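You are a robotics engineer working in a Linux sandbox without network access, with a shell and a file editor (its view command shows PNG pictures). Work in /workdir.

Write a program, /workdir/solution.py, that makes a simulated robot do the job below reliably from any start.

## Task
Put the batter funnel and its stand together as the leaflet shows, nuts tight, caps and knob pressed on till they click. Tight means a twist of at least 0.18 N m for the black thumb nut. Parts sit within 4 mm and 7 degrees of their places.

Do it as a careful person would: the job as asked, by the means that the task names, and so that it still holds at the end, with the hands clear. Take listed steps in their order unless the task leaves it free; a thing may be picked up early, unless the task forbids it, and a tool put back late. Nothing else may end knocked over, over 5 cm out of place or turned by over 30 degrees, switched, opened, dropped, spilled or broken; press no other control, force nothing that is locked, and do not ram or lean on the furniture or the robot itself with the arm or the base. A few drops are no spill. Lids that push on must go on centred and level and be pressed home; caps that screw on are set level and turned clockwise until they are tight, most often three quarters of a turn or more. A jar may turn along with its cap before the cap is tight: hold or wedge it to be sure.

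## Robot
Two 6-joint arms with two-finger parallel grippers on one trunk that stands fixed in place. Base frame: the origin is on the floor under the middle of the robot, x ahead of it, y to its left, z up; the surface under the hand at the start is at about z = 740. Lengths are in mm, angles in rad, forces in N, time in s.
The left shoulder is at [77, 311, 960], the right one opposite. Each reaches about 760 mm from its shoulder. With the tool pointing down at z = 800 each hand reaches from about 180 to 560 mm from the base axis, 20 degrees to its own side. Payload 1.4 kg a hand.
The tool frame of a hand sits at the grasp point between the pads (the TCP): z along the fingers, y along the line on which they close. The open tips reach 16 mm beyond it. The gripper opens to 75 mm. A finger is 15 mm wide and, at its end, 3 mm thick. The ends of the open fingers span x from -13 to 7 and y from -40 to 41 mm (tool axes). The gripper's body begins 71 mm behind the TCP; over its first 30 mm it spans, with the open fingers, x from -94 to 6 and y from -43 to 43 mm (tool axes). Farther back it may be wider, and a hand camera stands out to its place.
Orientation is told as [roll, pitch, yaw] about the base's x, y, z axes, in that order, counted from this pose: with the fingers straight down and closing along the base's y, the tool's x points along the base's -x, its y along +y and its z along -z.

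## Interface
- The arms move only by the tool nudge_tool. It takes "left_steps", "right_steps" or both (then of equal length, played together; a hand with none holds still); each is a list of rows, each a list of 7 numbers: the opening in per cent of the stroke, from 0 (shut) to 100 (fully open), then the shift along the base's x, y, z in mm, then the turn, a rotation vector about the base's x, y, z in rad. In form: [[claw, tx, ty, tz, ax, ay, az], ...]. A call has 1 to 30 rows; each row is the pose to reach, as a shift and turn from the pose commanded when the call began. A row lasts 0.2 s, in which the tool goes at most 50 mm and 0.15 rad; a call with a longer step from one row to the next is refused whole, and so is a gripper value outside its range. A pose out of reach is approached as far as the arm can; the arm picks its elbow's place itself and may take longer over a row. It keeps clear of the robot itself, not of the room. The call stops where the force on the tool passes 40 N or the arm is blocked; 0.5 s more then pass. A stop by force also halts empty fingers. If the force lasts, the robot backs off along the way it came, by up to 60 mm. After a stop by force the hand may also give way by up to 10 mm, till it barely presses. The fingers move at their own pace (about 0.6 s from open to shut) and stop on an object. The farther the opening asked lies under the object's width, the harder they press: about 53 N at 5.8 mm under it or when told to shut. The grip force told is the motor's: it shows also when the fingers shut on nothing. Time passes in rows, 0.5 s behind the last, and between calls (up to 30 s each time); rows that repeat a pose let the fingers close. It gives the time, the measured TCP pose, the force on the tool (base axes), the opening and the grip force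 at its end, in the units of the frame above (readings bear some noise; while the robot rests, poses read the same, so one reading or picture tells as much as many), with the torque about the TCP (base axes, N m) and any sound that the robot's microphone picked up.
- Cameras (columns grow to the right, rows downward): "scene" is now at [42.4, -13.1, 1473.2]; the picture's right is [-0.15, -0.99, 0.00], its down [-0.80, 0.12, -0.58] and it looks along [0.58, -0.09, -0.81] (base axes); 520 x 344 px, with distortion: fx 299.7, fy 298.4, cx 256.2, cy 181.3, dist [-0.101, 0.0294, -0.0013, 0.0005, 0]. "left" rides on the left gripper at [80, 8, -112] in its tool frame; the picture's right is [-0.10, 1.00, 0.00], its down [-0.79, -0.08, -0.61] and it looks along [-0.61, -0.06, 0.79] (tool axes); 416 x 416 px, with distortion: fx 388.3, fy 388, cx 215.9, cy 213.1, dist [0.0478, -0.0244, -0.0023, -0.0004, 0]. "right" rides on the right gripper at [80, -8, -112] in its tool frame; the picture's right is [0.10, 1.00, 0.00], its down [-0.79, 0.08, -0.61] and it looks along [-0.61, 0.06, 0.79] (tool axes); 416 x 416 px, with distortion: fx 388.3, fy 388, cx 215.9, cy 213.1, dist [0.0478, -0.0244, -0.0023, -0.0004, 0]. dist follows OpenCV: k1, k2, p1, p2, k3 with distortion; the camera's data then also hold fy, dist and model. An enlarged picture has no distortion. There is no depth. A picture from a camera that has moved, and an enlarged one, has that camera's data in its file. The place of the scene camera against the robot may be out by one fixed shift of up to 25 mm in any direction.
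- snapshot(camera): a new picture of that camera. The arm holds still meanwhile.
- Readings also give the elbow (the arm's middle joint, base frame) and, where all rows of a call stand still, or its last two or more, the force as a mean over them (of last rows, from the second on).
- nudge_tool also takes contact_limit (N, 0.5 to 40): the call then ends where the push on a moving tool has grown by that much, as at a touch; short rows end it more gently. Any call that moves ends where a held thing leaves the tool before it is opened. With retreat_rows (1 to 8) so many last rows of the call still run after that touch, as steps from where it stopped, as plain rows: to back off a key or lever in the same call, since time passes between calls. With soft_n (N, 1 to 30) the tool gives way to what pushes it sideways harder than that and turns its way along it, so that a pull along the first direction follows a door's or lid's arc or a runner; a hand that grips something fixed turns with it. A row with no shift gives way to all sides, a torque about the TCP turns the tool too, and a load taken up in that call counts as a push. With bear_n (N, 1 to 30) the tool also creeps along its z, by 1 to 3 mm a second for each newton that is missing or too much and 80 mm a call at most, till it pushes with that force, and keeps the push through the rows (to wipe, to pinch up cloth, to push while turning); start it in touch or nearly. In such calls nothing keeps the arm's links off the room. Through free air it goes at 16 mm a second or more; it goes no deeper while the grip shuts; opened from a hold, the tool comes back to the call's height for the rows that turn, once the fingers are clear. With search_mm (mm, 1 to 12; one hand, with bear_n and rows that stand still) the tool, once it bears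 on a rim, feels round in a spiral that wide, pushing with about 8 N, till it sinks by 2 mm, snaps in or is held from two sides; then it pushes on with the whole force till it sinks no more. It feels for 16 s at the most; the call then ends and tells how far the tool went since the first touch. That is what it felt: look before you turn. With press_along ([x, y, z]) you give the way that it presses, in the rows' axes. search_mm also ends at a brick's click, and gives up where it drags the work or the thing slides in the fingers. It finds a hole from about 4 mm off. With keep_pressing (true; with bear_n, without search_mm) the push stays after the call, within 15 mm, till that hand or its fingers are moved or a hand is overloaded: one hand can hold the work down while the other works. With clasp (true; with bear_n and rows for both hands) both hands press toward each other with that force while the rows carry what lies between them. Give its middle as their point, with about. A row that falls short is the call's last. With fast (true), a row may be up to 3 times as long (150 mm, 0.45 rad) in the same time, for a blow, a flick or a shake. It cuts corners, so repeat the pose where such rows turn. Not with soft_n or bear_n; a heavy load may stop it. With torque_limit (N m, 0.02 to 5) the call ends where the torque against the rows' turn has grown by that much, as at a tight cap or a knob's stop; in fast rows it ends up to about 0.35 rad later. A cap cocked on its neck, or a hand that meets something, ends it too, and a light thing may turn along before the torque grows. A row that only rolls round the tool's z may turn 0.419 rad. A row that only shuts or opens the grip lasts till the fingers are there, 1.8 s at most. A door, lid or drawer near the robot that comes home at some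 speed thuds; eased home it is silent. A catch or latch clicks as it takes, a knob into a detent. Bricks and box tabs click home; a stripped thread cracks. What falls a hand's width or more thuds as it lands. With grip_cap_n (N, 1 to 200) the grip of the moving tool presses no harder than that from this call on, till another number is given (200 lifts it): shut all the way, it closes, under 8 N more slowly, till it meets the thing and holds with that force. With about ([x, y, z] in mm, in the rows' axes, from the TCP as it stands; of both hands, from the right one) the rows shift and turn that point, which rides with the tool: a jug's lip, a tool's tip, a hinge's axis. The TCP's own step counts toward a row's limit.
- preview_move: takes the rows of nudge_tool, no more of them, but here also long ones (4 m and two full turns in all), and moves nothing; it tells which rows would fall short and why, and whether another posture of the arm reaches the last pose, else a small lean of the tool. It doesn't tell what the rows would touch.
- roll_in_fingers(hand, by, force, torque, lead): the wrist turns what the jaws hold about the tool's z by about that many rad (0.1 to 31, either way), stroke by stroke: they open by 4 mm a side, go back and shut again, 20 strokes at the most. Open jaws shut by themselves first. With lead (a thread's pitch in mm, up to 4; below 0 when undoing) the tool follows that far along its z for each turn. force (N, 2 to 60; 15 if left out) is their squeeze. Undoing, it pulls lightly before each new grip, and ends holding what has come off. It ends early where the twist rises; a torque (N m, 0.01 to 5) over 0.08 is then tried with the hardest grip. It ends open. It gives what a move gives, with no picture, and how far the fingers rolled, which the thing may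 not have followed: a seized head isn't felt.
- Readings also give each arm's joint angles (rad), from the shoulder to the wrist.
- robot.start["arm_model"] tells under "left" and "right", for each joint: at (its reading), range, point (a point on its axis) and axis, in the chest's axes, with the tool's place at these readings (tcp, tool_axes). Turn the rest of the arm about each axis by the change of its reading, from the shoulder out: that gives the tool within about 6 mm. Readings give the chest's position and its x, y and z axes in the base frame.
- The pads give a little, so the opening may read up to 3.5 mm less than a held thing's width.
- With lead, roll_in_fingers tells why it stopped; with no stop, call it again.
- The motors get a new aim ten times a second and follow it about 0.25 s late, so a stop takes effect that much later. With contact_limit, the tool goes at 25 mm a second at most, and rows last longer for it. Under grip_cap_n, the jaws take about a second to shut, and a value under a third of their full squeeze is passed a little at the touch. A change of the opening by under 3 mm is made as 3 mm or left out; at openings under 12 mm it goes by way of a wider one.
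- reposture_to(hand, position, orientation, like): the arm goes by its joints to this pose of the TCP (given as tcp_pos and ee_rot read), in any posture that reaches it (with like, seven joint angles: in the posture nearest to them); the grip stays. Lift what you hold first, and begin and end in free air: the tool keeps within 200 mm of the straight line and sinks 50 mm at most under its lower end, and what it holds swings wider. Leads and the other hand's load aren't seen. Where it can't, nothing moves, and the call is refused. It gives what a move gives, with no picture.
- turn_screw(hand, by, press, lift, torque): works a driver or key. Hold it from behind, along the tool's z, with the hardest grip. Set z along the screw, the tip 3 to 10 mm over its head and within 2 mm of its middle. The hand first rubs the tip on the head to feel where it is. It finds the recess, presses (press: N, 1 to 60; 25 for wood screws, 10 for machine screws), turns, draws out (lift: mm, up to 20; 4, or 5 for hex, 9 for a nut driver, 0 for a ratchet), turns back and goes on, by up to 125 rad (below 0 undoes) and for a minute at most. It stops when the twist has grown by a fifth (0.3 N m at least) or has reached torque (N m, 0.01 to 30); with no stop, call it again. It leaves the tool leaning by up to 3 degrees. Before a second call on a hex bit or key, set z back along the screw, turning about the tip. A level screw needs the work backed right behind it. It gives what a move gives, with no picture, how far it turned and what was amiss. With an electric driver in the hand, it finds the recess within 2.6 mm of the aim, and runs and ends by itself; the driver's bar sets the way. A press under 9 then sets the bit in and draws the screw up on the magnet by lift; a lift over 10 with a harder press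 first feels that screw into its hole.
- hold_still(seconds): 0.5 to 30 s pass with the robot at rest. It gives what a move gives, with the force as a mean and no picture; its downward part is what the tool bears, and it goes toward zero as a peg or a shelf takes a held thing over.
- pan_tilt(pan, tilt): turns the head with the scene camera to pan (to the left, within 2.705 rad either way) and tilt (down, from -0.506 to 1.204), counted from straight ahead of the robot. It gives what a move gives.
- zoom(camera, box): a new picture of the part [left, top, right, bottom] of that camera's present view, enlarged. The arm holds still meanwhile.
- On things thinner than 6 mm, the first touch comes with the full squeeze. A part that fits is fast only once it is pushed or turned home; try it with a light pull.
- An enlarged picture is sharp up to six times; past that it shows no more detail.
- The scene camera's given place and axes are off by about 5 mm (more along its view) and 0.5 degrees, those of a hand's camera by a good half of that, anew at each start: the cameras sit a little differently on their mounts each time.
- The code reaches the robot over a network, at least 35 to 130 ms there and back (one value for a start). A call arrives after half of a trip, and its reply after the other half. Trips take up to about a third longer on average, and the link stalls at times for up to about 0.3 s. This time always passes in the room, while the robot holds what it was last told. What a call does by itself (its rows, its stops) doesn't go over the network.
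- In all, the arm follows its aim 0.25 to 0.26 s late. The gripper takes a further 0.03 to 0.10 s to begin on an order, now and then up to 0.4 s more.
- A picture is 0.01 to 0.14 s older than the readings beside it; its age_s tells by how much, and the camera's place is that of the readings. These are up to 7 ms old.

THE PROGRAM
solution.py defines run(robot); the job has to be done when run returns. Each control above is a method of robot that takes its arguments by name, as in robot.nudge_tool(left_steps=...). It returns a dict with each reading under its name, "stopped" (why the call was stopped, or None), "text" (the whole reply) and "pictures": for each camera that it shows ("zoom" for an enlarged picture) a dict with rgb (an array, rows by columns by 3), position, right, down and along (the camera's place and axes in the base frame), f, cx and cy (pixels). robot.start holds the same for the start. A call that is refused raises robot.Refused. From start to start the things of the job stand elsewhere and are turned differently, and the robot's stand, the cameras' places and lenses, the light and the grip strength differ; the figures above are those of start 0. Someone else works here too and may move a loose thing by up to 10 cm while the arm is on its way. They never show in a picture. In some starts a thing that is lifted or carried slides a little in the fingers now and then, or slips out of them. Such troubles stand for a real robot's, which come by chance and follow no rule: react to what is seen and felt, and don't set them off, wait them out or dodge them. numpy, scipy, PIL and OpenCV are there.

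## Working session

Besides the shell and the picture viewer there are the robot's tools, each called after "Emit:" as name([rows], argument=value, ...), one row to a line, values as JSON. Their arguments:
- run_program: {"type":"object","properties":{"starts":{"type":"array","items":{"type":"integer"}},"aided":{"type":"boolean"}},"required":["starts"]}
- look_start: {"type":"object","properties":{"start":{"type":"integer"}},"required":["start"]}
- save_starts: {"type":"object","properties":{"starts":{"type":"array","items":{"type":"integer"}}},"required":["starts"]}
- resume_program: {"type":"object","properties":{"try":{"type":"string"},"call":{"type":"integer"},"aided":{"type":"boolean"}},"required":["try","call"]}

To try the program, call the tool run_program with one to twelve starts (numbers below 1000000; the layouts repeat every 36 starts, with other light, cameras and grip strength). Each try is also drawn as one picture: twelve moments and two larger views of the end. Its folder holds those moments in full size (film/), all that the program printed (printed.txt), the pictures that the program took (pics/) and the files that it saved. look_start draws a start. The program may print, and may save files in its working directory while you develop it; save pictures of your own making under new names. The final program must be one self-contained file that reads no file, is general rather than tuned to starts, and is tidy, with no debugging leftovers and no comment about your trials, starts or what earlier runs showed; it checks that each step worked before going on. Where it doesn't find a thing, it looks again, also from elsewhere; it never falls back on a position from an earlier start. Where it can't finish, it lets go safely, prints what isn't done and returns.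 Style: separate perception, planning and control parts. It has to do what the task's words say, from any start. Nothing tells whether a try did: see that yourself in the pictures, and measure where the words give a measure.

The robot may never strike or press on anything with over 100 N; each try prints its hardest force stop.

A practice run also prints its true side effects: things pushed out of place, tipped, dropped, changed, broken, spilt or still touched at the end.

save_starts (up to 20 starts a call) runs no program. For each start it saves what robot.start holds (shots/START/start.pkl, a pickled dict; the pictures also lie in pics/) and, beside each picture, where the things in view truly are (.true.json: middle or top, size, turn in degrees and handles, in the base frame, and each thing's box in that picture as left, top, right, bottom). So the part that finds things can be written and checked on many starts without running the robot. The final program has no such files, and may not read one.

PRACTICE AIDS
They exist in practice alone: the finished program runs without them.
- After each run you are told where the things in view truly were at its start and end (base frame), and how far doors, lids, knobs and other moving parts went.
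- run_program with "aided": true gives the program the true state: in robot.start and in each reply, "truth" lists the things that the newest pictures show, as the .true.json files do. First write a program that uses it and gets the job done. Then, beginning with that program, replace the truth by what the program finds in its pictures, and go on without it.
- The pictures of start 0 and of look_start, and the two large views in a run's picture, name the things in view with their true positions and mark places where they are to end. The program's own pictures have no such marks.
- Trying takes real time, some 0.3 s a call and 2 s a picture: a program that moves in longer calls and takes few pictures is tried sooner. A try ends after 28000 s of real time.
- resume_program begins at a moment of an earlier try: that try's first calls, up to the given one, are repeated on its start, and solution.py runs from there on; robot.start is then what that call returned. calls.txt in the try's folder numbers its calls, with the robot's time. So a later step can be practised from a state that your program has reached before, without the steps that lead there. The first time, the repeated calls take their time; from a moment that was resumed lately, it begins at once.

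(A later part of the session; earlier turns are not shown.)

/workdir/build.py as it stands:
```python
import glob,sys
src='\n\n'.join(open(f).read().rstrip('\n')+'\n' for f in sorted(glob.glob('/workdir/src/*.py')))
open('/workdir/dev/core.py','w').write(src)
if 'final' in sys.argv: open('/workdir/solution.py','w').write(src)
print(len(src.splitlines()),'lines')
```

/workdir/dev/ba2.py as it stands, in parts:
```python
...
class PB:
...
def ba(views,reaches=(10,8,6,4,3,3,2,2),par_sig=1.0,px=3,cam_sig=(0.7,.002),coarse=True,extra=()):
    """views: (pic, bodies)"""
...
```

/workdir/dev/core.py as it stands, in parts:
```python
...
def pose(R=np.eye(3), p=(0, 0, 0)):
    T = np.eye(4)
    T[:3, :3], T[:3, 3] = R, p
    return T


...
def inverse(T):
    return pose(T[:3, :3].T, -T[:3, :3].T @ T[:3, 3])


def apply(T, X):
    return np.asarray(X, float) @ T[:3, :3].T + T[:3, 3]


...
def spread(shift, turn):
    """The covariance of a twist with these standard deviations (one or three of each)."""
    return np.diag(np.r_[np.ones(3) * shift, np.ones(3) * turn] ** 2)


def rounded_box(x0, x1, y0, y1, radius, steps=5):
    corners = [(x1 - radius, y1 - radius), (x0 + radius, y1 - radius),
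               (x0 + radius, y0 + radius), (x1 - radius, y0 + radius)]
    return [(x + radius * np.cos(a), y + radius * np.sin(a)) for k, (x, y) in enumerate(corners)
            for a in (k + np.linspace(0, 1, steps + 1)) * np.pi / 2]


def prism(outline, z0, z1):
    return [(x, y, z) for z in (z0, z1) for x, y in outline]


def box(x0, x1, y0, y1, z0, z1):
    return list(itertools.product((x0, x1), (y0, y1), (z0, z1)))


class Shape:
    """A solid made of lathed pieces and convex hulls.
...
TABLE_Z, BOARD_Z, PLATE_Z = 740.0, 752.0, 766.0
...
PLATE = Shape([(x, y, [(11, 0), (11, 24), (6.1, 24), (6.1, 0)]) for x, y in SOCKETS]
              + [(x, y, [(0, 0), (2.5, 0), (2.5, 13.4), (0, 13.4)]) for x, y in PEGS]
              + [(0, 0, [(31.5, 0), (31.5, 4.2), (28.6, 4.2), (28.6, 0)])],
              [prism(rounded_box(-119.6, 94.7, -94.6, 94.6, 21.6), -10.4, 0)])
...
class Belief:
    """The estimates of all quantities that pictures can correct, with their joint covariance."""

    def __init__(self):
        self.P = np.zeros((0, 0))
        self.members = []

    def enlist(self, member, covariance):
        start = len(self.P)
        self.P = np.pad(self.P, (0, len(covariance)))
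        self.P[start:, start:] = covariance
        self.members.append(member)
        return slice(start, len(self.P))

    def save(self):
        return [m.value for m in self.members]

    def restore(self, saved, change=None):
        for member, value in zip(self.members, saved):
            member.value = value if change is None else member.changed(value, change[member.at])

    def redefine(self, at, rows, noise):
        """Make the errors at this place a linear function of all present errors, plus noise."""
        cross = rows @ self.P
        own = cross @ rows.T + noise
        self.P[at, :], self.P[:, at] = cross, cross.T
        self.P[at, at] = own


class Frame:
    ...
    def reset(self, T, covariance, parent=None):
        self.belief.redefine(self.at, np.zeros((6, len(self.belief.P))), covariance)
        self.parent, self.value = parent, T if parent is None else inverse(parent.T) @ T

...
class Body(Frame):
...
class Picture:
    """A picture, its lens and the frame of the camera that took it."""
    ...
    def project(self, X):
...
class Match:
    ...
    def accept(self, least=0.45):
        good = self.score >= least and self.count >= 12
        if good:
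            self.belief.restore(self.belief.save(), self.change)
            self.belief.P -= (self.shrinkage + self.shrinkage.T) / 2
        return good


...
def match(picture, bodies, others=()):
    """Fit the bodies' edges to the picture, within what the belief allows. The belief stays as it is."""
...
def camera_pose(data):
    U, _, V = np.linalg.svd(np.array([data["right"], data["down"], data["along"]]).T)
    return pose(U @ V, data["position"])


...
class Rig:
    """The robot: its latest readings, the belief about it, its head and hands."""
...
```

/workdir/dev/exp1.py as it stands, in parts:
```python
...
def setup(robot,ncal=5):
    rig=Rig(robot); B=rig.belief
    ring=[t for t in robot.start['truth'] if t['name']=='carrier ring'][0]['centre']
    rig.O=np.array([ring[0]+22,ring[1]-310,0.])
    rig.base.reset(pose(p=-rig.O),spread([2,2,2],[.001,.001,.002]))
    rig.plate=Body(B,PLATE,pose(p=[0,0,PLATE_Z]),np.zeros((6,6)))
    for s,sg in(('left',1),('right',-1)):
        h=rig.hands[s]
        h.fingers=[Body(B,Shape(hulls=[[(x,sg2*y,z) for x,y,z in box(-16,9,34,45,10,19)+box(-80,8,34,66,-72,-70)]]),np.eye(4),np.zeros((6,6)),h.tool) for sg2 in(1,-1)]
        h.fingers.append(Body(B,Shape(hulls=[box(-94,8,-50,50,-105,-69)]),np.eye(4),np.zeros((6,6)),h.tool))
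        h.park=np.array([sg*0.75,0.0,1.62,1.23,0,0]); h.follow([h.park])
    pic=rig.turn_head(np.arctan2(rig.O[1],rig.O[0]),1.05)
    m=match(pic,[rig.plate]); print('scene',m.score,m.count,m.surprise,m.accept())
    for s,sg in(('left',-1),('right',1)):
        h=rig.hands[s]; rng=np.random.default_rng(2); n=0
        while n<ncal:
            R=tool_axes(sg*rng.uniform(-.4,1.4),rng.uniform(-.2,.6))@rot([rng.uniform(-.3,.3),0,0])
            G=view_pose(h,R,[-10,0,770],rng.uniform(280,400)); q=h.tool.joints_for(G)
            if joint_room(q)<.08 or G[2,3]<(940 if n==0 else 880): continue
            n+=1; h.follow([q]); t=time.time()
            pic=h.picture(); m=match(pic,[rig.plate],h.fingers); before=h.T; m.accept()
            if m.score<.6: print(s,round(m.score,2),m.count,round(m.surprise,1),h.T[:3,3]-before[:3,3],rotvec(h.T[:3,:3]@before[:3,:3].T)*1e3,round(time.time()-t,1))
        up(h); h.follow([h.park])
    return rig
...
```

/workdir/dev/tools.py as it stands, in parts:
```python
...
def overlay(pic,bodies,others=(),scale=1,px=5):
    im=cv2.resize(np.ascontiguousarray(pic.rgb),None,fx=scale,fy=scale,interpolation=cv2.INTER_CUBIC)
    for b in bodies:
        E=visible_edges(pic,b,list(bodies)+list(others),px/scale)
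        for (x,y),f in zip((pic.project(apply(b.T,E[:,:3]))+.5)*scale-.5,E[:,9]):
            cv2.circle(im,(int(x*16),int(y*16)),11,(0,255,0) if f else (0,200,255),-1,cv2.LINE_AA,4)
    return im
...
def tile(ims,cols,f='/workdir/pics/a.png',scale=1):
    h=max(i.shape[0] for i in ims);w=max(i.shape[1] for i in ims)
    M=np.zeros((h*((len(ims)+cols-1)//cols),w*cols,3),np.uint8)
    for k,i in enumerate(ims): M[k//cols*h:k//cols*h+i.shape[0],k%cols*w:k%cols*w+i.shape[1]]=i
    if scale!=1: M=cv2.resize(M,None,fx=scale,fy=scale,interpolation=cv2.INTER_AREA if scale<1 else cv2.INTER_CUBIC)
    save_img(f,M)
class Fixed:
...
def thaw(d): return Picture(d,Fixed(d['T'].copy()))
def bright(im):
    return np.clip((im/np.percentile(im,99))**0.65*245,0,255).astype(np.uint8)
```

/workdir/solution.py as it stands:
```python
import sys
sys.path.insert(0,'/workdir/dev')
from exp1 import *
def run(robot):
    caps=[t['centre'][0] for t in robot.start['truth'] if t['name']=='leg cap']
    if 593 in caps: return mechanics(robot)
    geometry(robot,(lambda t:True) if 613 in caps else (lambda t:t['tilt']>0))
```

View /workdir/pics/a.png

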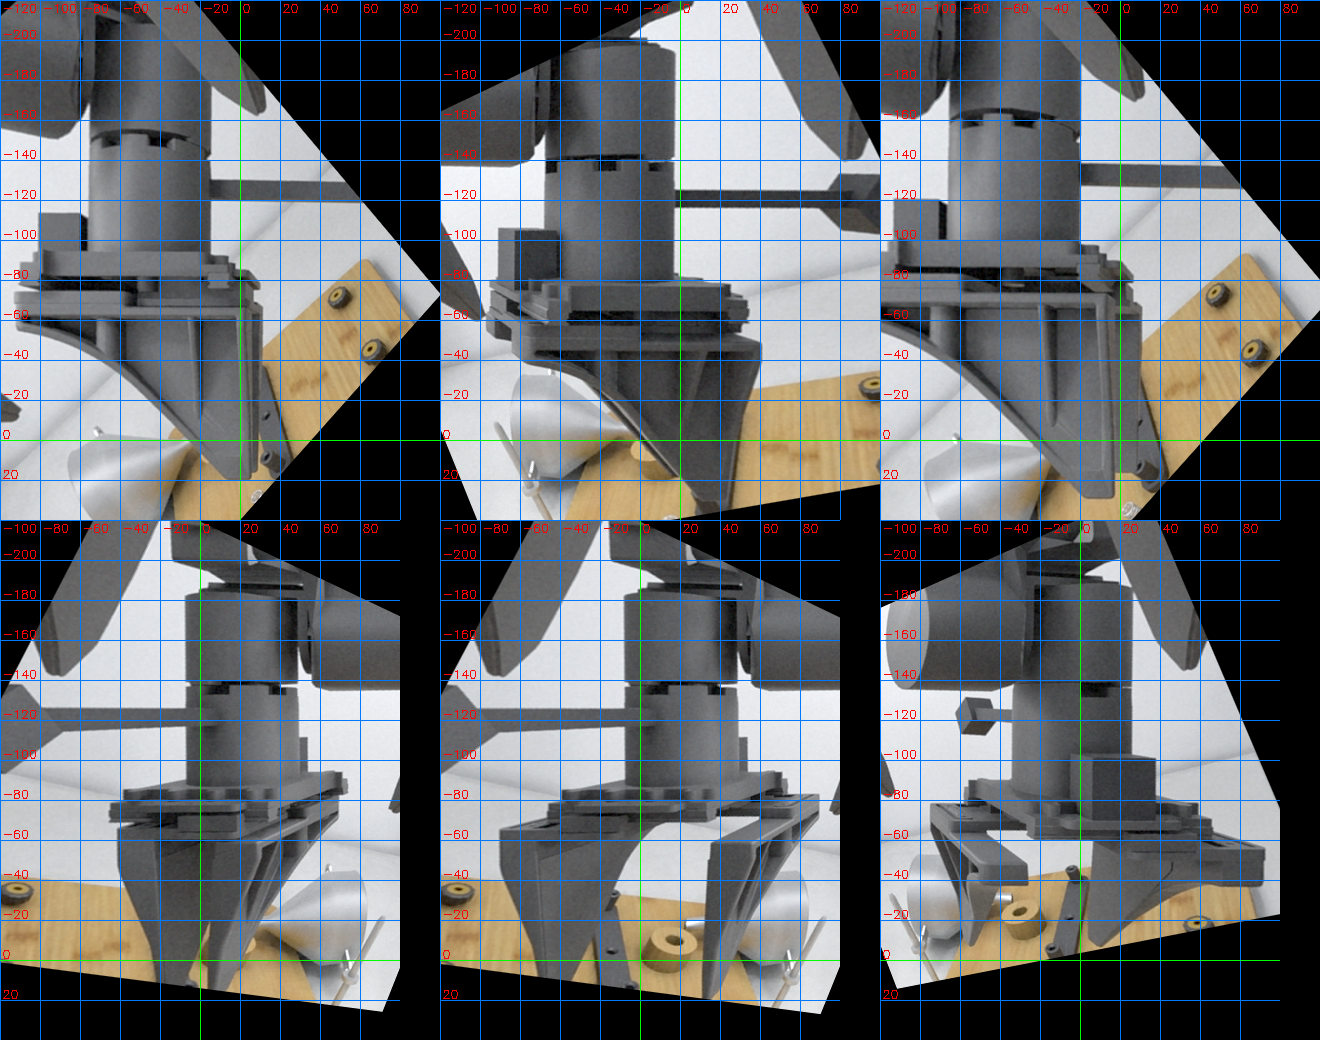

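```bash
cd /workdir/dev; cat g1.py | head -40; cat ba2.py | head -74; cat > f3.py <<'E'
from tools import *
for f in('007_start1','006_start2'):
    G=pickle.load(open(f'/workdir/runs/{f}/geo.pkl','rb'))
    print([(g[0],g[2]['tilt'] if g[2] else None) for g in G])
ims=[]
for f in('007_start1','006_start2'):
    G=pickle.load(open(f'/workdir/runs/{f}/geo.pkl','rb'))
    ims+=[bright(g[3]['rgb']) for g in G]
tile(ims,6,scale=.6)
E
python3 f3.py
```

```text
from ba2 import *
G=pickle.load(open('../runs/007_start0/geo.pkl','rb'))
V=[]
def at(x,y,z,R=np.eye(3)): return pose(R,[x-435,y+30,z])
def job(name,ids,bodies,**k):
    print(name); v=[(thaw(G[i][3]),bodies) for i in ids]; ba(v,**k); V.append(v[-1]); return v
xy=([1,1,0],[0,0,0])
leg=dict(r=6,sh=134,rp=3.6,tp=148,rt=2); hold=dict(ro=13.5,h=20,ri=7.3)
fl=lathe('[(0,0),(r,0),(r,sh),(rp,sh),(rp,tp),(rt,152),(0,152)]'); fh=lathe('[(ri,0),(ro,0),(ro,h),(ri,h),(ri,0)]')
job('leg',[0,1,8,17,18,15,16],[PB(fl,leg,at(560,y,752),xy) for y in(355,297,239)]+[PB(fh,hold,at(560,y,752),xy) for y in(355,297,239)])
job('cup',[2,3,4],[PB(lathe('[(0,0),(r,0),(r,h),(ri,h),(ri,f),(0,f)]'),dict(r=27.5,h=22,ri=25.3,f=2),at(490,120,752),xy)])
job('socket',[9,10,11],[PB(lathe('[(r,0),(r,h-c),(r-c,h),(rm,h),(ri,h-d),(ri,0)]'),dict(r=11,h=24,c=.8,rm=7.8,ri=6.2,d=1.6),at(435-53.74,-30+53.74,766),xy)])
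job('peg',[41,42,43],[PB(lathe('[(r,0),(r,t),(rt,h),(0,h)]'),dict(r=2.5,h=14,t=12,rt=1.5),at(435-98,-54,766),xy)])
fn=lathe('[(0,0),(r,0),(r,c),(rt,h),(ri,h),(ri,5)]')
job('narrow',[22,23,24],[PB(fn,dict(r=11,c=10,rt=5,h=23,ri=2.5),at(533,-229,752),xy)])
job('wide',[25,26,27],[PB(fn,dict(r=11,c=10,rt=5.5,h=23,ri=3),at(362,-195,752),xy)])
job('knob',[12,13,14],[PB(lathe('[(0,0)]+fillet(r,0,b,False)+fillet(r,h,t)+[(0,h)]'),dict(r=13,h=22,b=1,t=4),pose(swing(EZ,[-1,0.07,0]),[252+11-435,49+30,753]),([1,1,1],[.1,.1,.1]))])
job('nut',[39,40],[PB(lathe('[(0,0),(rb,0),(rb,hb),(r,hb),(r,h-.6),(r-.6,h),(ri,h),(ri,5)]'),dict(rb=8,hb=4,r=12.7,h=14,ri=3.2),at(320,-300,752),xy),PB(lathe('[(r,0),(r,.05),(0,.05)]'),dict(r=8),at(320,-300,766),xy)])
job('spring',[32,33,34],[PB(lathe('[(ri,0),(r,0),(r,h),(ri,h),(ri,0)]'),dict(r=7,h=26,ri=5.6),at(472,-229,752),xy)])
rod=dict(rs=5,a=22,b=28,rp=10.5,c=35,r=3.5,c0=96,c1=99,rc=8,t=156,rt=2)
v=job('rod',[30,31,44,45,46,47,48],[PB(lathe('[(0,0),(rs,0),(rs,a),(rs+1.5,a),(rp,b),(r,c),(r,c0),(rc,c0),(rc,c1),(r,c1),(r,t),(rt,161),(0,161)]'),rod,at(550,-185,752),xy),PB(fh,dict(ro=12,h=18,ri=6),at(550,-185,752),xy)],par_sig=2,reaches=(16,16,12,10,8,6,4,3,3,2)); V+= [v[1],v[3]]
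def fring(p):
    lug=[(p['rh'],0),(p['rl'],0),(p['rl'],p['t']),(p['rh'],p['t']),(p['rh'],0)]
    stud=[(0,0),(p['rl'],0),(p['rl'],p['t']),(p['rs'],p['t']),(p['rs'],p['h']-1),(p['rs']-1,p['h']),(0,p['h'])]
    return Shape([(0,0,[(p['ri'],0),(p['ro'],0),(p['ro'],p['t']),(p['ri'],p['t']),(p['ri'],0)])]+[(p['R']*np.cos(a),p['R']*np.sin(a),lug) for a in np.radians([0,135,-135])]+[(0,s*p['S'],stud) for s in(1,-1)])
frail=lambda p:Shape(hulls=[box(x-p['w'],x+p['w'],-p['l'],p['l'],0,10) for x in(p['a'],p['b'])])
v=job('ring',[5,6,7,19,20,21],[PB(fring,dict(ri=57.5,ro=70,t=9,R=76,S=76,rl=11.5,rh=4.5,rs=3,h=47),at(405,280,762),([1,1,0],[0,0,.01])),PB(frail,dict(a=-38,b=38,w=4,l=78),at(405,280,752),(0,0))],par_sig=2,reaches=(16,16,12,10,8,6,4,3,3,2)); V+=[v[1],v[2]]
def ffun(p):
    ear=[(p['rh'],p['e']),(p['re'],p['e']),(p['re'],p['e']+2),(p['rh'],p['e']+2),(p['rh'],p['e'])]
    return Shape([(0,0,[(p['rs']-1.2,0),(p['rs'],0),(p['rs'],p['a']),(p['r'],p['b']),(p['r'],p['h']),(p['r']-p['w'],p['h']),(p['r']-p['w'],p['b']),(p['rs']-1.2,p['a']+1),(p['rs']-1.2,0)])]+[(0,s*76,ear) for s in(1,-1)])
v=job('funnel',[28,29,36,37],[PB(ffun,dict(rs=7.5,a=25,r=55,b=94,h=126,w=1.5,e=112,re=10.5,rh=4),at(503,-379,752,rot(np.radians(171)*EZ)),([1,1,0],[0,0,.03])),PB(fh,dict(ro=21,h=24,ri=8),at(505,-340,752),([2,2,0],0))],par_sig=2,reaches=(16,16,12,10,8,6,4,3,3,2));V+=v[:2]
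def fbr(p):
    ft=[(p['rh'],0),(p['rf'],0),(p['rf'],p['z']),(p['rf'],25.9),(p['rh'],26.02),(p['rh'],0)]
    return Shape([(0,s*76,ft) for s in(1,-1)]+[(0,0,[(p['rm'],25),(p['rm'],26.05),(0,26.05)])],[prism(rounded_box(-p['w'],p['w'],-p['l'],p['l'],p['c']),p['z'],26)])
job('bridge',[35,36,37],[PB(fbr,dict(rh=3.6,rf=7.5,z=18,rm=4.5,w=13,l=88.5,c=11),at(390,-340,752),([1,1,0],[0,0,.01]))])
show(V,cols=6,size=310)
from tools import *
class PB:
    def __init__(s,fn,par,T,sig=(2,0.0),free=None):
        s.fn=fn; s.par=par; s.T=T; s.sig=np.sqrt(np.diag(spread(*sig))); s.free=list(par) if free is None else free; s.shape=fn(par)
def ba(views,reaches=(10,8,6,4,3,3,2,2),par_sig=1.0,px=3,cam_sig=(0.7,.002),coarse=True,extra=()):
    """views: (pic, bodies)"""
    bodies=[]
    for v in views:
        for b in v[1]:
            if b not in bodies: bodies.append(b)
    N=6*len(views); idx={}
    for b in bodies:
        idx[id(b)]=N;N+=6
        for k in b.free:
            if (id(b.par),k) not in idx: idx[id(b.par),k]=N;N+=1
    cs=np.sqrt(np.diag(spread(*cam_sig))); total=np.zeros(N)
    piv=[p.T@pose(p=[0,0,140]) for p,_ in views]
    if coarse:
        for i,(pic,bs) in enumerate(views):
            parts=[]
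            for b in bs:
                E=visible_edges(pic,b,bs,5)
                if len(E)<3: continue
                u,n,m=edge_geometry(pic,b.T,E); parts.append((u,n,-m@adjoint(inverse(b.T)@piv[i])*cs*1.6))
            x=search_offset(pic,*[np.vstack([p[k] for p in parts]) for k in range(3)])*1.6
            pic.T=piv[i]@small_pose(x*cs)@inverse(piv[i])@pic.T; total[6*i:6*i+6]+=x
    for reach in reaches:
        rows=[]; alt={id(b):[b.fn({**b.par,k:b.par[k]+1e-3}) for k in b.free] for b in bodies}
        for i,(pic,bs) in enumerate(views):
            for b in bs:
                E=visible_edges(pic,b,list(bs)+list(extra),px)
                if len(E)<3: continue
                u,n,m=edge_geometry(pic,b.T,E); G=np.einsum('ni,nij->nj',n,m)
                r=reach*(1 if pic.f[0]>1000 else .6); r=max(1.5,round(r*2)/2)
                off,w=pic.nearest_edges(u,n,r)
                cols=[*range(6*i,6*i+6),*range(idx[id(b)],idx[id(b)]+6)]; J=[-G@adjoint(inverse(b.T)@piv[i])*cs,G*b.sig]
                e=apply(inverse(b.T),pic.T[:3,3]); step=px*np.linalg.norm(e-b.shape.middle)/pic.f[0]
                from scipy.spatial import cKDTree
                for k,sh in zip(b.free,alt[id(b)]):
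                    E2=sh.edges(e,step); dd,j=cKDTree(np.c_[E2[:,:3],E2[:,6:9]]).query(np.c_[E[:,:3],E[:,6:9]])
                    d=(E2[j,:3]-E[:,:3])/1e-3; d[np.abs(d).max(1)>60]=0
                    cols.append(idx[id(b.par),k]); J.append((d*G[:,:3]).sum(1)[:,None]*par_sig)
                rows.append((np.array(cols),np.hstack(J),off,w*.3,r/4))
        x=np.zeros(N)
        for _ in range(5):
            H=np.eye(N);r=-total.copy()
            for c,J,off,w,s in rows:
                ww=w/(1+((off-J@x[c])/s)**2); H[np.ix_(c,c)]+=J.T@(J*ww[:,None]); r[c]+=J.T@(ww*off)
            x=np.linalg.solve(H,r)
        total+=x
        for i,(pic,bs) in enumerate(views): pic.T=piv[i]@small_pose(x[6*i:6*i+6]*cs)@inverse(piv[i])@pic.T
        done=set()
        for b in bodies:
            b.T=b.T@small_pose(b.sig*x[idx[id(b)]:idx[id(b)]+6])
            for k in b.free:
                if (id(b.par),k) not in done: b.par[k]+=par_sig*x[idx[id(b.par),k]]; done.add((id(b.par),k))
        for b in bodies: b.shape=b.fn(b.par)
    seen=set()
    for b in bodies:
        if id(b.par) not in seen: print('  ',{k:round(float(v),2) for k,v in b.par.items()},b.T[:3,3])
        seen.add(id(b.par))
def lathe(text):
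    def fn(p): return Shape([(0,0,eval(text,dict(p,fillet=fillet)))])
    return fn
def fillet(r,z,rad,top=True):
    a=np.linspace(0,np.pi/2,5)
    return [(r-rad+rad*np.cos(t),z-rad+rad*np.sin(t)) for t in a] if top else [(r-rad+rad*np.sin(t),z+rad-rad*np.cos(t)) for t in a]
def show(views,f='../pics/a.png',cols=5,size=360):
    ims=[]
    for p,bs in views:
        rgb=p.rgb; p.rgb=bright(rgb); a=overlay(p,bs,px=7); p.rgb=rgb
        a=a[::-1,::-1] if a.shape[0]==a.shape[1] else a
        ims.append(cv2.resize(np.ascontiguousarray(a),(size,size*a.shape[0]//a.shape[1]),interpolation=cv2.INTER_AREA))
    tile(ims,cols,f)
[('leg cap', 90), ('leg cap', 90), ('leg cap', 90), ('valve bridge', 5), ('valve bridge', 5), ('valve bridge', 5), ('leg cap', 180), ('leg cap', 180), ('leg cap', 180)]
[('black thumb nut', 90), ('black thumb nut', 90), ('black thumb nut', 90)]
```

View /workdir/pics/a.png

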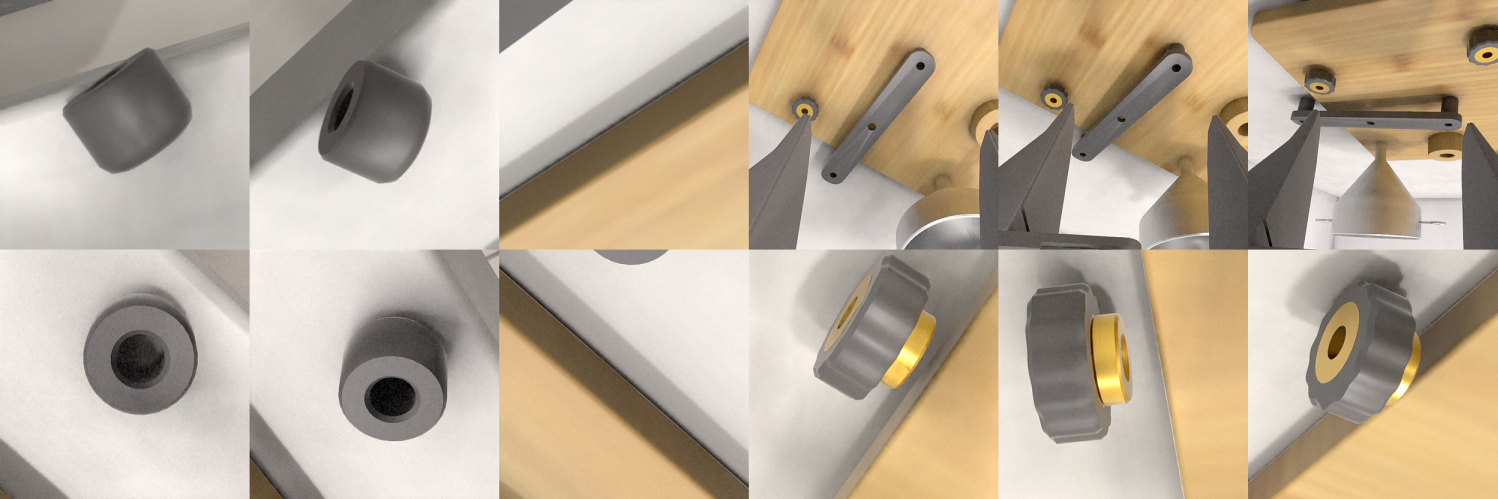

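```bash
cd /workdir/dev; cat > f4.py <<'E'
from tools import *
import json,glob
class R: pass
ims=[]
for n in (6,15,3,9):
    r=R(); r.start=pickle.load(open(f'/workdir/shots/{n}/start.pkl','rb')); rig=Rig(r); B=rig.belief
    T=json.load(open(glob.glob(f'/workdir/shots/{n}/pics/*scene*.true.json')[0]))
    T=T if isinstance(T,list) else T.get('things',T)
    ring=[t for t in T if t['name']=='carrier ring'][0]['centre']; O=np.array([ring[0]+22,ring[1]-310,0.])
    rig.base.reset(pose(p=-O),spread([2,2,2],[.001,.001,.002])); plate=Body(B,PLATE,pose(p=[0,0,PLATE_Z]),np.zeros((6,6)))
    d=r.start['pictures']['scene']; rig.head.reset(rig.base.T@camera_pose(d),spread(14,.01),rig.base)
    p=Picture(d,rig.head); m=match(p,[plate]); m.accept(); p.T=rig.head.T; print(n,O,m.score)
    s=.62; X,Y=np.meshgrid(np.arange(400,-450,-1/s),np.arange(700,-700,-1/s),indexing='ij')
    u=p.project(np.stack([X,Y,X*0+752],-1)).astype(np.float32)
    im=cv2.remap(bright(p.rgb),u,None,cv2.INTER_CUBIC)
    for x in range(400,-450,-100):
        cv2.line(im,(0,int((400-x)*s)),(2000,int((400-x)*s)),(0,120,255),1); cv2.putText(im,str(x),(2,int((400-x)*s)-2),0,.4,(255,0,0))
    for y in range(700,-700,-100):
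        cv2.line(im,(int((700-y)*s),0),(int((700-y)*s),2000),(0,120,255),1); cv2.putText(im,str(y),(int((700-y)*s)+2,12),0,.4,(255,0,0))
    ims.append(im)
tile(ims,2)
E
python3 f4.py
```

```text
6 [435. -30.   0.] 0.6611066
15 [ 385. -130.    0.] 0.8116592
3 [485.  20.   0.] 0.6283531
9 [485. -80.   0.] 0.730592
```

View /workdir/pics/a.png

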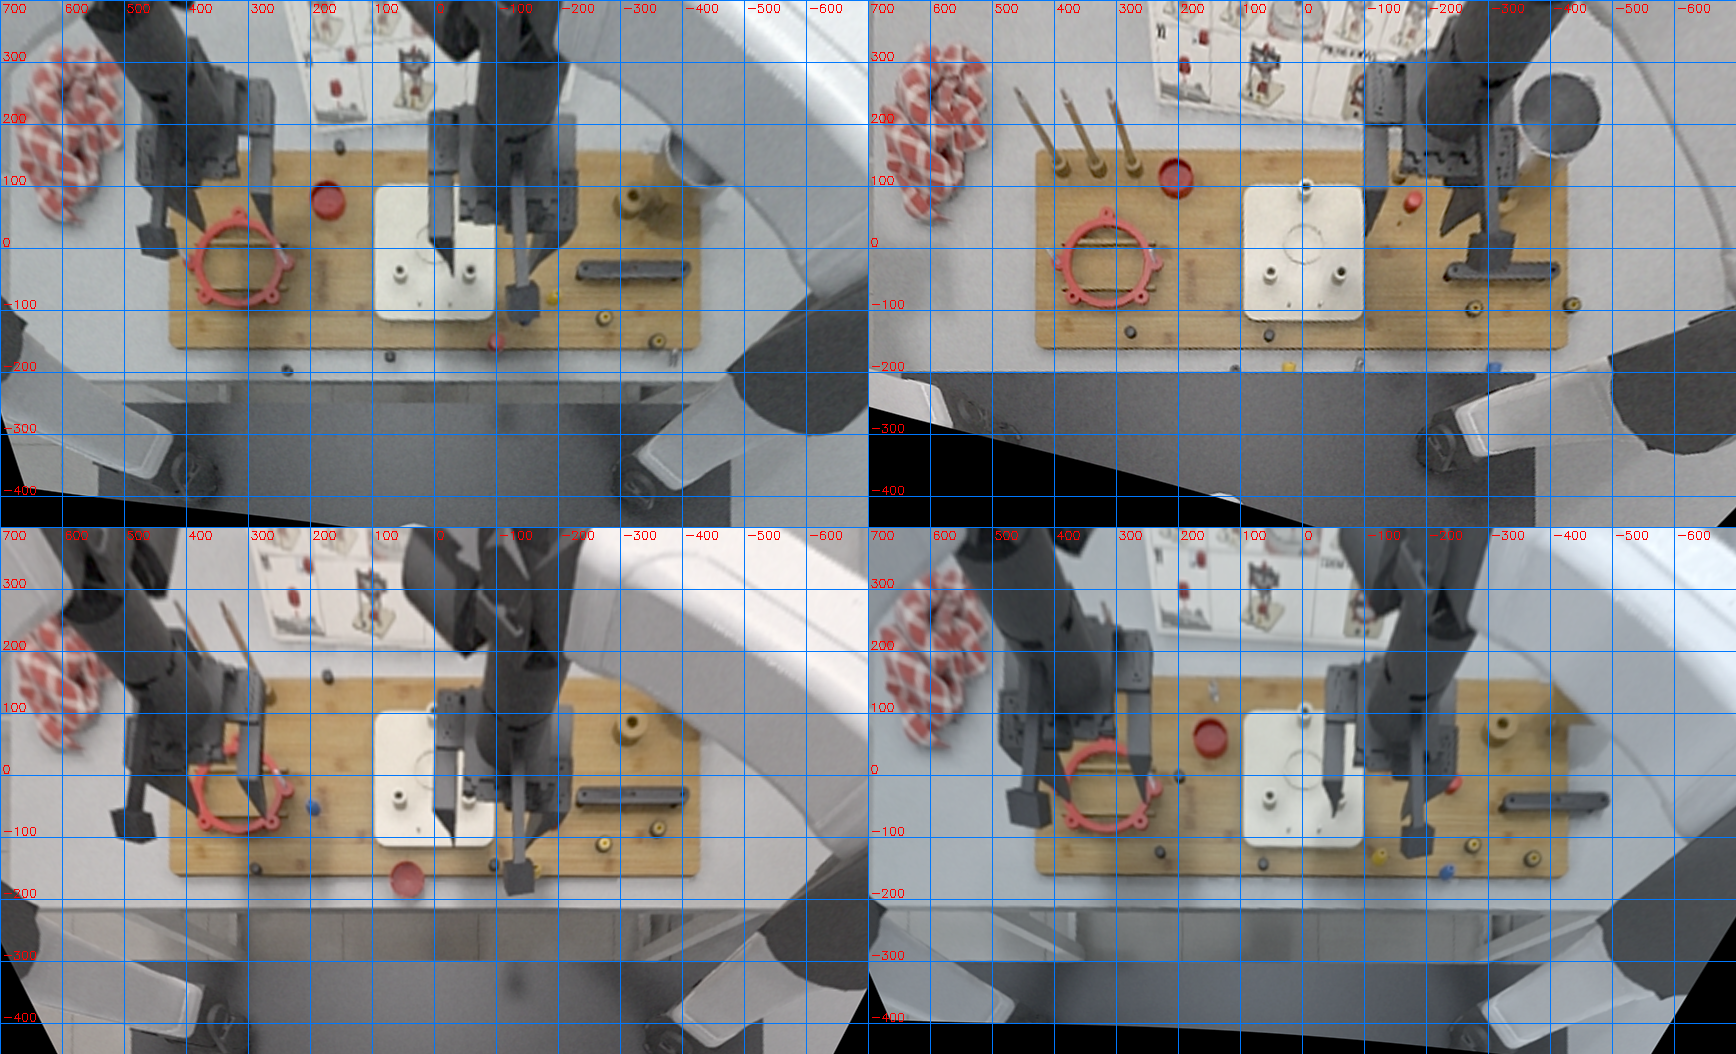

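```bash
cd /workdir; python3 - <<'E'
import json,glob,collections,numpy as np
names=collections.defaultdict(list)
for n in range(18):
    seen={}
    for f in glob.glob(f'shots/{n}/pics/*.true.json'):
        T=json.load(open(f)); T=T if isinstance(T,list) else T.get('things',T)
        for t in T: seen[(t['name'],tuple(t.get('centre',[0])))]=t
    ring=[t for t in seen.values() if t['name']=='carrier ring'][0]['centre']; O=np.array([ring[0]+22,ring[1]-310,0])
    for t in seen.values(): names[t['name']].append((n,(np.array(t['centre'])-O).tolist(),t['size'],t.get('turn',t.get('yaw')),t.get('tilt')))
for k,v in names.items():
    print(k,len(v))
    if not any(w in k for w in('cap','nut','leg','nozzle','ring','rod','knob','cup')):
        for e in v[:18 if 'leaf' in k or 'funnel' in k or 'bridge' in k else 3]: print('   ',e)
print(T[0])
E
```

```text
stand leg 44
drip cup 18
narrow nozzle 17
wide nozzle 18
carrier ring 18
steel batter funnel 15
    (0, [68.0, -349.0, 815.0], [173.0, 110.0, 126.0], 81.0, 0)
    (1, [72.0, -399.0, 815.0], [173.0, 110.0, 126.0], -90.0, 0)
    (2, [70.0, -310.0, 815.0], [173.0, 110.0, 126.0], -90.0, 0)
    (4, [70.0, -310.0, 815.0], [173.0, 110.0, 126.0], -90.0, 0)
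    (5, [103.0, -323.0, 815.0], [173.0, 110.0, 126.0], -69.0, 0)
    (6, [65.0, -360.0, 815.0], [173.0, 110.0, 126.0], 79.0, 0)
    (7, [97.0, -330.0, 815.0], [173.0, 110.0, 126.0], 97.0, 0)
    (8, [114.0, -359.0, 815.0], [173.0, 110.0, 126.0], -23.0, 0)
    (9, [74.0, -399.0, 815.0], [173.0, 110.0, 126.0], -87.0, 0)
    (11, [110.0, -351.0, 815.0], [173.0, 110.0, 126.0], -134.0, 0)
    (12, [70.0, -310.0, 815.0], [173.0, 110.0, 126.0], -90.0, 0)
    (13, [58.0, -352.0, 815.0], [173.0, 110.0, 126.0], -97.0, 0)
    (15, [115.0, -322.0, 815.0], [173.0, 110.0, 126.0], -42.0, 0)
    (16, [82.0, -370.0, 815.0], [173.0, 110.0, 126.0], -127.0, 0)
    (17, [106.0, -345.0, 815.0], [173.0, 110.0, 126.0], -180.0, 0)
valve rod 17
valve spring 16
valve bridge 18
    (0, [-45.0, -310.0, 765.0], [177.0, 26.0, 26.0], -90.0, 0)
    (1, [-37.0, -376.0, 760.0], [177.0, 26.0, 26.0], 88.0, 5)
    (2, [-45.0, -310.0, 765.0], [177.0, 26.0, 26.0], -90.0, 0)
    (3, [-45.0, -310.0, 765.0], [177.0, 26.0, 26.0], -90.0, 0)
    (4, [-45.0, -310.0, 765.0], [177.0, 26.0, 26.0], -90.0, 0)
    (5, [-69.0, -387.0, 760.0], [177.0, 26.0, 26.0], 104.0, 5)
    (6, [-45.0, -310.0, 765.0], [177.0, 26.0, 26.0], -90.0, 0)
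    (7, [-45.0, -310.0, 765.0], [177.0, 26.0, 26.0], -90.0, 0)
    (8, [-122.0, -357.0, 760.0], [177.0, 26.0, 26.0], -173.0, 5)
    (9, [-48.0, -397.0, 760.0], [177.0, 26.0, 26.0], 93.0, 5)
    (10, [-45.0, -310.0, 765.0], [177.0, 26.0, 26.0], -90.0, 0)
    (11, [-45.0, -310.0, 765.0], [177.0, 26.0, 26.0], -90.0, 0)
    (12, [-86.0, -408.0, 760.0], [177.0, 26.0, 26.0], 90.0, 5)
    (13, [-45.0, -310.0, 765.0], [177.0, 26.0, 26.0], -90.0, 0)
    (14, [-45.0, -310.0, 765.0], [177.0, 26.0, 26.0], -90.0, 0)
    (15, [-45.0, -310.0, 765.0], [177.0, 26.0, 26.0], -90.0, 0)
    (16, [-45.0, -310.0, 765.0], [177.0, 26.0, 26.0], -90.0, 0)
    (17, [-58.0, -389.0, 760.0], [177.0, 26.0, 26.0], 102.0, 5)
leg cap 53
black thumb nut 34
valve knob 13
enamel foot plate 6
    (3, [-12.0, 0.0, 771.0], [190.0, 215.0, 38.0], -90.0, 0)
    (6, [-13.0, 0.0, 771.0], [190.0, 215.0, 38.0], -90.0, 0)
    (10, [-13.0, 0.0, 771.0], [190.0, 215.0, 38.0], -90.0, 0)
bamboo parts board 1
    (13, [0.0, 0.0, 758.0], [860.0, 320.0, 36.0], -90.0, 0)
{'name': 'stand leg', 'centre': [510.0, 405.0, 828.0], 'size': [12.0, 12.0, 152.0], 'yaw': -90.0, 'tilt': 0, 'foot_top_z': [752.0, 904.0]}
```

```bash
cd /workdir; cat > src/b_shapes.py <<'E'
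# ======================================================================================
# Models of the parts, their surroundings and the hand
# ======================================================================================

TABLE_Z, BOARD_Z, PLATE_Z = 740.0, 752.0, 766.0
TABLE_EDGE, BOARD_HALF = -212.0, np.array([160.0, 430.0])
SOCKETS = [(76 * np.cos(a), 76 * np.sin(a)) for a in np.radians([0, 135, -135])]
STUDS = [(0.0, 76.0), (0.0, -76.0)]
PEGS = [(-98.0, 24.0), (-98.0, -24.0)]
LEG_HOLDERS = [(125.0, 269.0), (125.0, 327.0), (125.0, 385.0)]
ROD_HOLDER, FUNNEL_HOLDER, RING_REST = (115.0, -155.0), (70.0, -310.0), (-30.0, 310.0)
SHOULDER, RING_THICKNESS, STUD_TOP, EAR_Z, EAR_THICKNESS, BRIDGE_TOP, COLLAR_TOP = 136.0, 7.0, 47.0, 106.0, 2.0, 26.0, 98.0


def tube(inner, outer, z0, z1):
    return [(inner, z0), (outer, z0), (outer, z1), (inner, z1), (inner, z0)]


def dome(radius, height, fillet):
    return [(radius - fillet * (1 - np.cos(a)), height - fillet * (1 - np.sin(a)))
            for a in np.linspace(0, np.pi / 2, 5)] + [(0, height)]


def lathed(profile):
    return Shape([(0, 0, profile)])


def nozzle(tip, bore):
    return lathed([(bore, 1.2), (bore + 1.2, 0), (11, 0), (11, 10.5), (tip, 22.5), (bore, 22.5), (bore, 1.2)])


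PLATE = Shape([(x, y, [(11.5, 0), (11.5, 24), (7.75, 24), (6.25, 22.5), (6.25, 0)]) for x, y in SOCKETS]
              + [(x, y, [(0, 0), (2.55, 0), (2.55, 13), (1.5, 15), (0, 15)]) for x, y in PEGS]
              + [(0, 0, [(31.5, 0), (31.5, 4.2), (28.6, 4.2), (28.6, 0)])],
              [prism(rounded_box(-119.6, 94.7, -94.6, 94.6, 21.6), -10.4, 0)])
LEG = lathed([(0, 0), (5, 0), (6, 1), (6, SHOULDER), (3.5, SHOULDER), (3.5, 148.9), (2, 152), (0, 152)])
CUP = lathed([(0, 0), (27.5, 0), (27.5, 22), (25.1, 22), (25.1, 2.4), (0, 2.4)])
NARROW_NOZZLE, WIDE_NOZZLE = nozzle(5.5, 2.9), nozzle(6.0, 3.3)
CAP = lathed([(0, 11), (3.6, 11), (3.6, 1.3), (4.9, 0), (9, 0)] + dome(9, 14, 3))
KNOB = lathed([(0, 14), (3.6, 14), (3.6, 1.3), (4.9, 0), (12, 0), (13, 1)] + dome(13, 22, 4))
NUT = lathed([(3.2, 1), (4.2, 0), (7.3, 0), (7.3, 3.8), (12.6, 3.8), (12.6, 14), (3.2, 14), (3.2, 1)])
SPRING = lathed(tube(5.5, 6.9, 0, 26))
ROD = lathed([(0, 0), (5.2, 0), (5.2, 25.4), (10.65, 30.8), (3.5, 36.8), (3.5, 94), (8, 94), (8, COLLAR_TOP),
              (3.5, COLLAR_TOP), (3.5, 155.8), (1.8, 161), (0, 161)])
RING = Shape([(0, 0, tube(58, 70.2, 0, RING_THICKNESS))]
             + [(x, y, tube(3.9, 11.5, 0, RING_THICKNESS)) for x, y in SOCKETS]
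             + [(x, y, [(0, 0), (11.5, 0), (11.5, RING_THICKNESS), (3, RING_THICKNESS), (3, STUD_TOP - 1.5),
                        (2, STUD_TOP), (0, STUD_TOP)]) for x, y in STUDS])
FUNNEL = Shape([(0, 0, [(5.7, 0), (6.9, 0), (6.9, 24.5), (54.7, 88), (54.7, 126), (53.5, 126), (53.5, 88.3),
                        (5.7, 25), (5.7, 0)])]
               + [(x, y, tube(3.9, 10.7, EAR_Z, EAR_Z + EAR_THICKNESS)) for x, y in STUDS])
BRIDGE = Shape([(x, y, [(3.3, 0), (7.6, 0), (7.6, 25.9), (3.3, 26.02), (3.3, 0)]) for x, y in STUDS]
               + [(0, 0, [(4, 25), (4, 26.05), (0, 26.05)])],
               [prism(rounded_box(-13, 13, -88.3, 88.3, 11), 19.2, BRIDGE_TOP)])

BOARD = Shape(hulls=[prism(rounded_box(-160, 160, -430, 430, 12), TABLE_Z, BOARD_Z)])
HOLDERS = Shape([(x, y, tube(7.1, 13.9, BOARD_Z, BOARD_Z + 21.5)) for x, y in LEG_HOLDERS]
                + [(*ROD_HOLDER, tube(6, 13, BOARD_Z, BOARD_Z + 19.6)),
                   (*FUNNEL_HOLDER, tube(8.9, 24, BOARD_Z, BOARD_Z + 22.7))],
                [box(RING_REST[0] + x - 3.8, RING_REST[0] + x + 3.8, RING_REST[1] - 74, RING_REST[1] + 74,
                     BOARD_Z, BOARD_Z + 10) for x in (-38, 33.5)])
TABLE = Shape(hulls=[box(TABLE_EDGE, 500, -720, 720, TABLE_Z - 40, TABLE_Z)])
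TOWEL = Shape(hulls=[box(20, 340, 500, 690, TABLE_Z, TABLE_Z + 50)])
LEAFLET = Shape(hulls=[box(200, 400, -260, 300, TABLE_Z, TABLE_Z + 1) + box(280, 400, -260, 300, 1060, 1061)])
PLATFORM = Shape(hulls=[box(-200, 160, -420, 420, 850, 893)])

# A finger as (z, x of its slanted front edge, thickness); its back edge is straight.
FINGER_SECTIONS = np.array([(16, -3, 3), (-1, -17, 6.3), (-20, -35, 10.5), (-37, -52, 17), (-47, -71, 21),
                            (-55, -94, 24.5), (-72, -94, 25)], float)
FINGER_BACK = 7.0
PAD = np.array([1.5, 0.0, 9.0])


def hand_shape(opening):
    slices = [[(x, side * (opening / 2 + y), z) for z, front, thickness in sections
               for x in (front, FINGER_BACK) for y in (0, thickness)]
              for side in (1, -1) for sections in (FINGER_SECTIONS[:3], FINGER_SECTIONS[2:])]
    return Shape(hulls=slices + [box(-94, 7, -43, 43, -92, -71)])
E
python3 build.py; cd dev; cat > f5.py <<'E'
from tools import *
G=pickle.load(open('/workdir/runs/007_start0/geo.pkl','rb'))
ims=[]
for k in (57,66,64,60):
    n,T,w,d=G[k]; p=thaw(d); b=Fixed(T,hand_shape(w)); p.rgb=bright(p.rgb)
    ims.append(overlay(p,[b],scale=2 if k in(57,66) else 2,px=5))
tile(ims,2,scale=.8)
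E
python3 f5.py
```

```text
861 lines
```

View /workdir/pics/a.png

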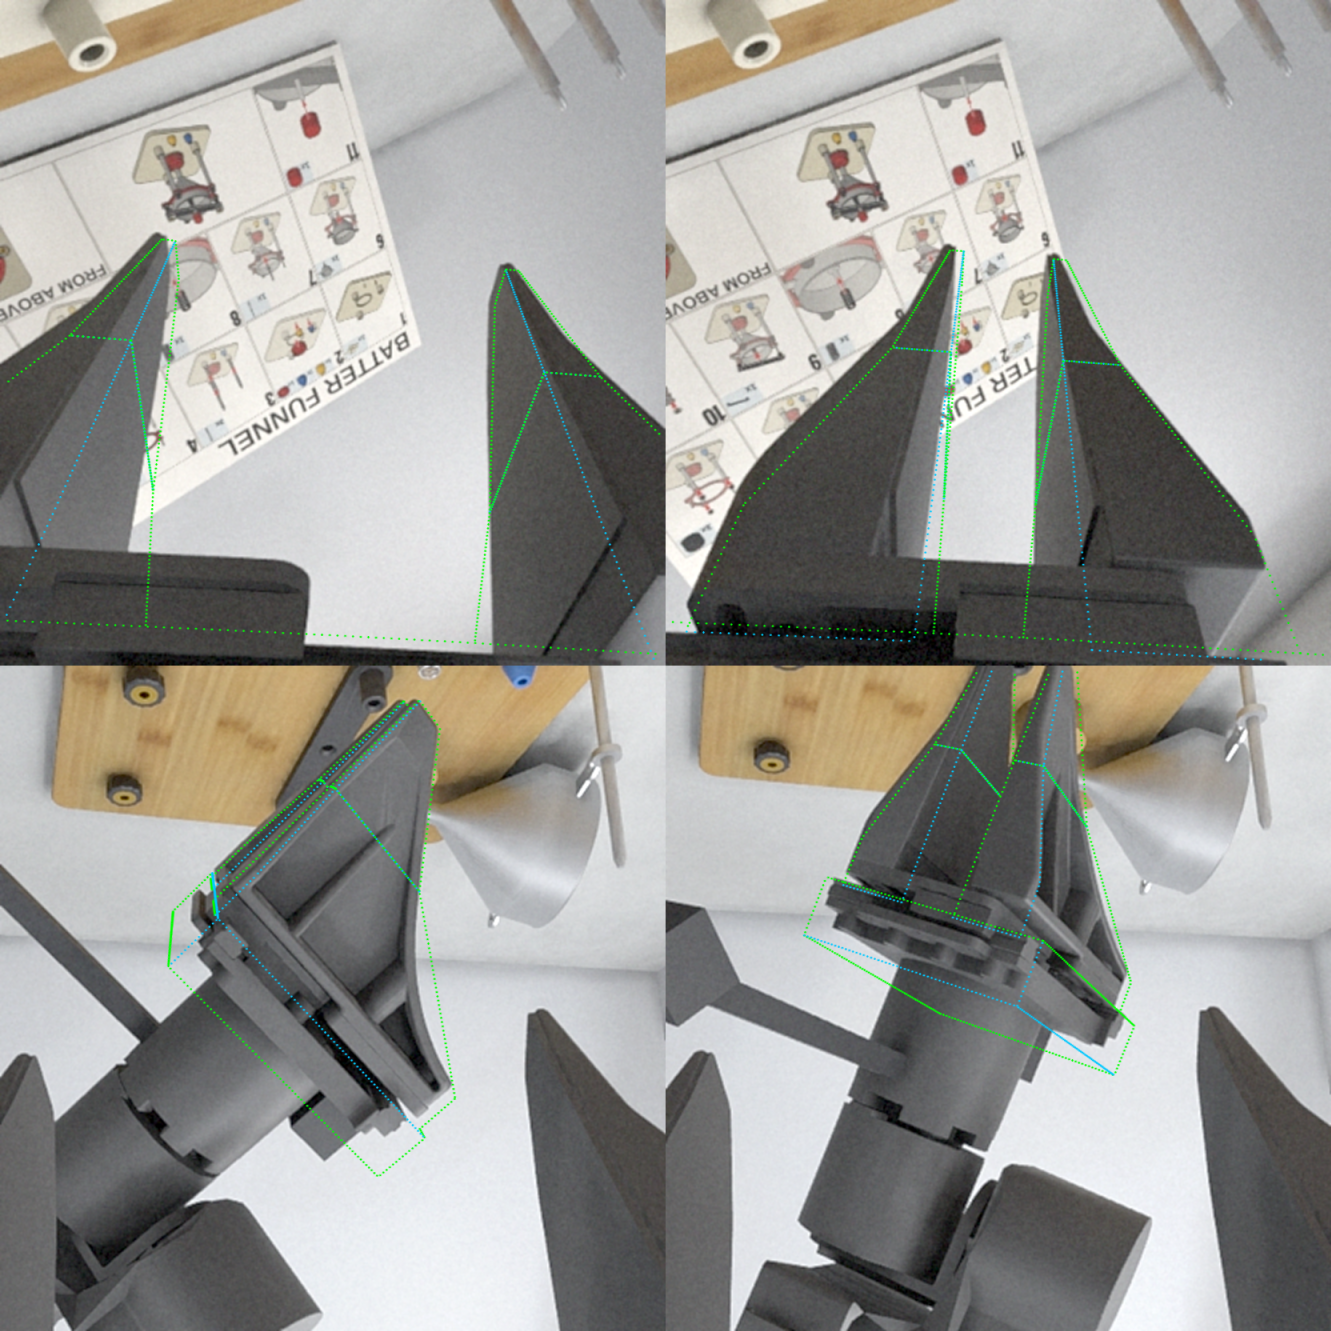

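```bash
cd /workdir/dev; cat > f6.py <<'E'
from ba2 import *
class R: pass
def fn(p):
    S=[(16,p['f0'],p['b0'],p['i0'],p['t0']),(-18,p['f1'],p['b1'],p['i1'],p['t1'])]
    return Shape(hulls=[[(x,s*(37.5+y),z) for z,f,b,i,t in S for x in(f,b) for y in(i,t)] for s in(1,-1)])
par=dict(f0=-3,b0=7,i0=0,t0=3,f1=-33,b1=7,i1=.5,t1=10)
b=PB(fn,par,np.eye(4),(0,0)); V=[]
for n in range(18):
    r=R(); r.start=pickle.load(open(f'/workdir/shots/{n}/start.pkl','rb')); rig=Rig(r)
    for s,h in rig.hands.items(): V.append((Picture(h.lens,Fixed(h.mounts[0].copy())),[b]))
ba(V,cam_sig=(1.5,.004),par_sig=1,reaches=(8,6,4,3,3,3,3,3))
D=np.array([(apply(p.T,apply(inverse(p.camera.T),[0,0,9]))-[0,0,9]) for p,_ in V]); print(D.mean(0),D.std(0),D[::2].mean(0),D[1::2].mean(0))
ims=[overlay(p,bs,scale=3,px=6)[380:850,150:1150] for p,bs in V[:6]]
tile(ims,2,scale=.8)
E
python3 f6.py
```

```text
   {'f0': -5.38, 'b0': 6.54, 'i0': 0.18, 't0': 3.04, 'f1': -33.48, 'b1': 7.49, 'i1': 0.95, 't1': 8.52} [0. 0. 0.]
[0.18 0.32 0.26] [2.91 1.98 2.39] [0.29 0.63 0.55] [ 0.07  0.01 -0.04]
```

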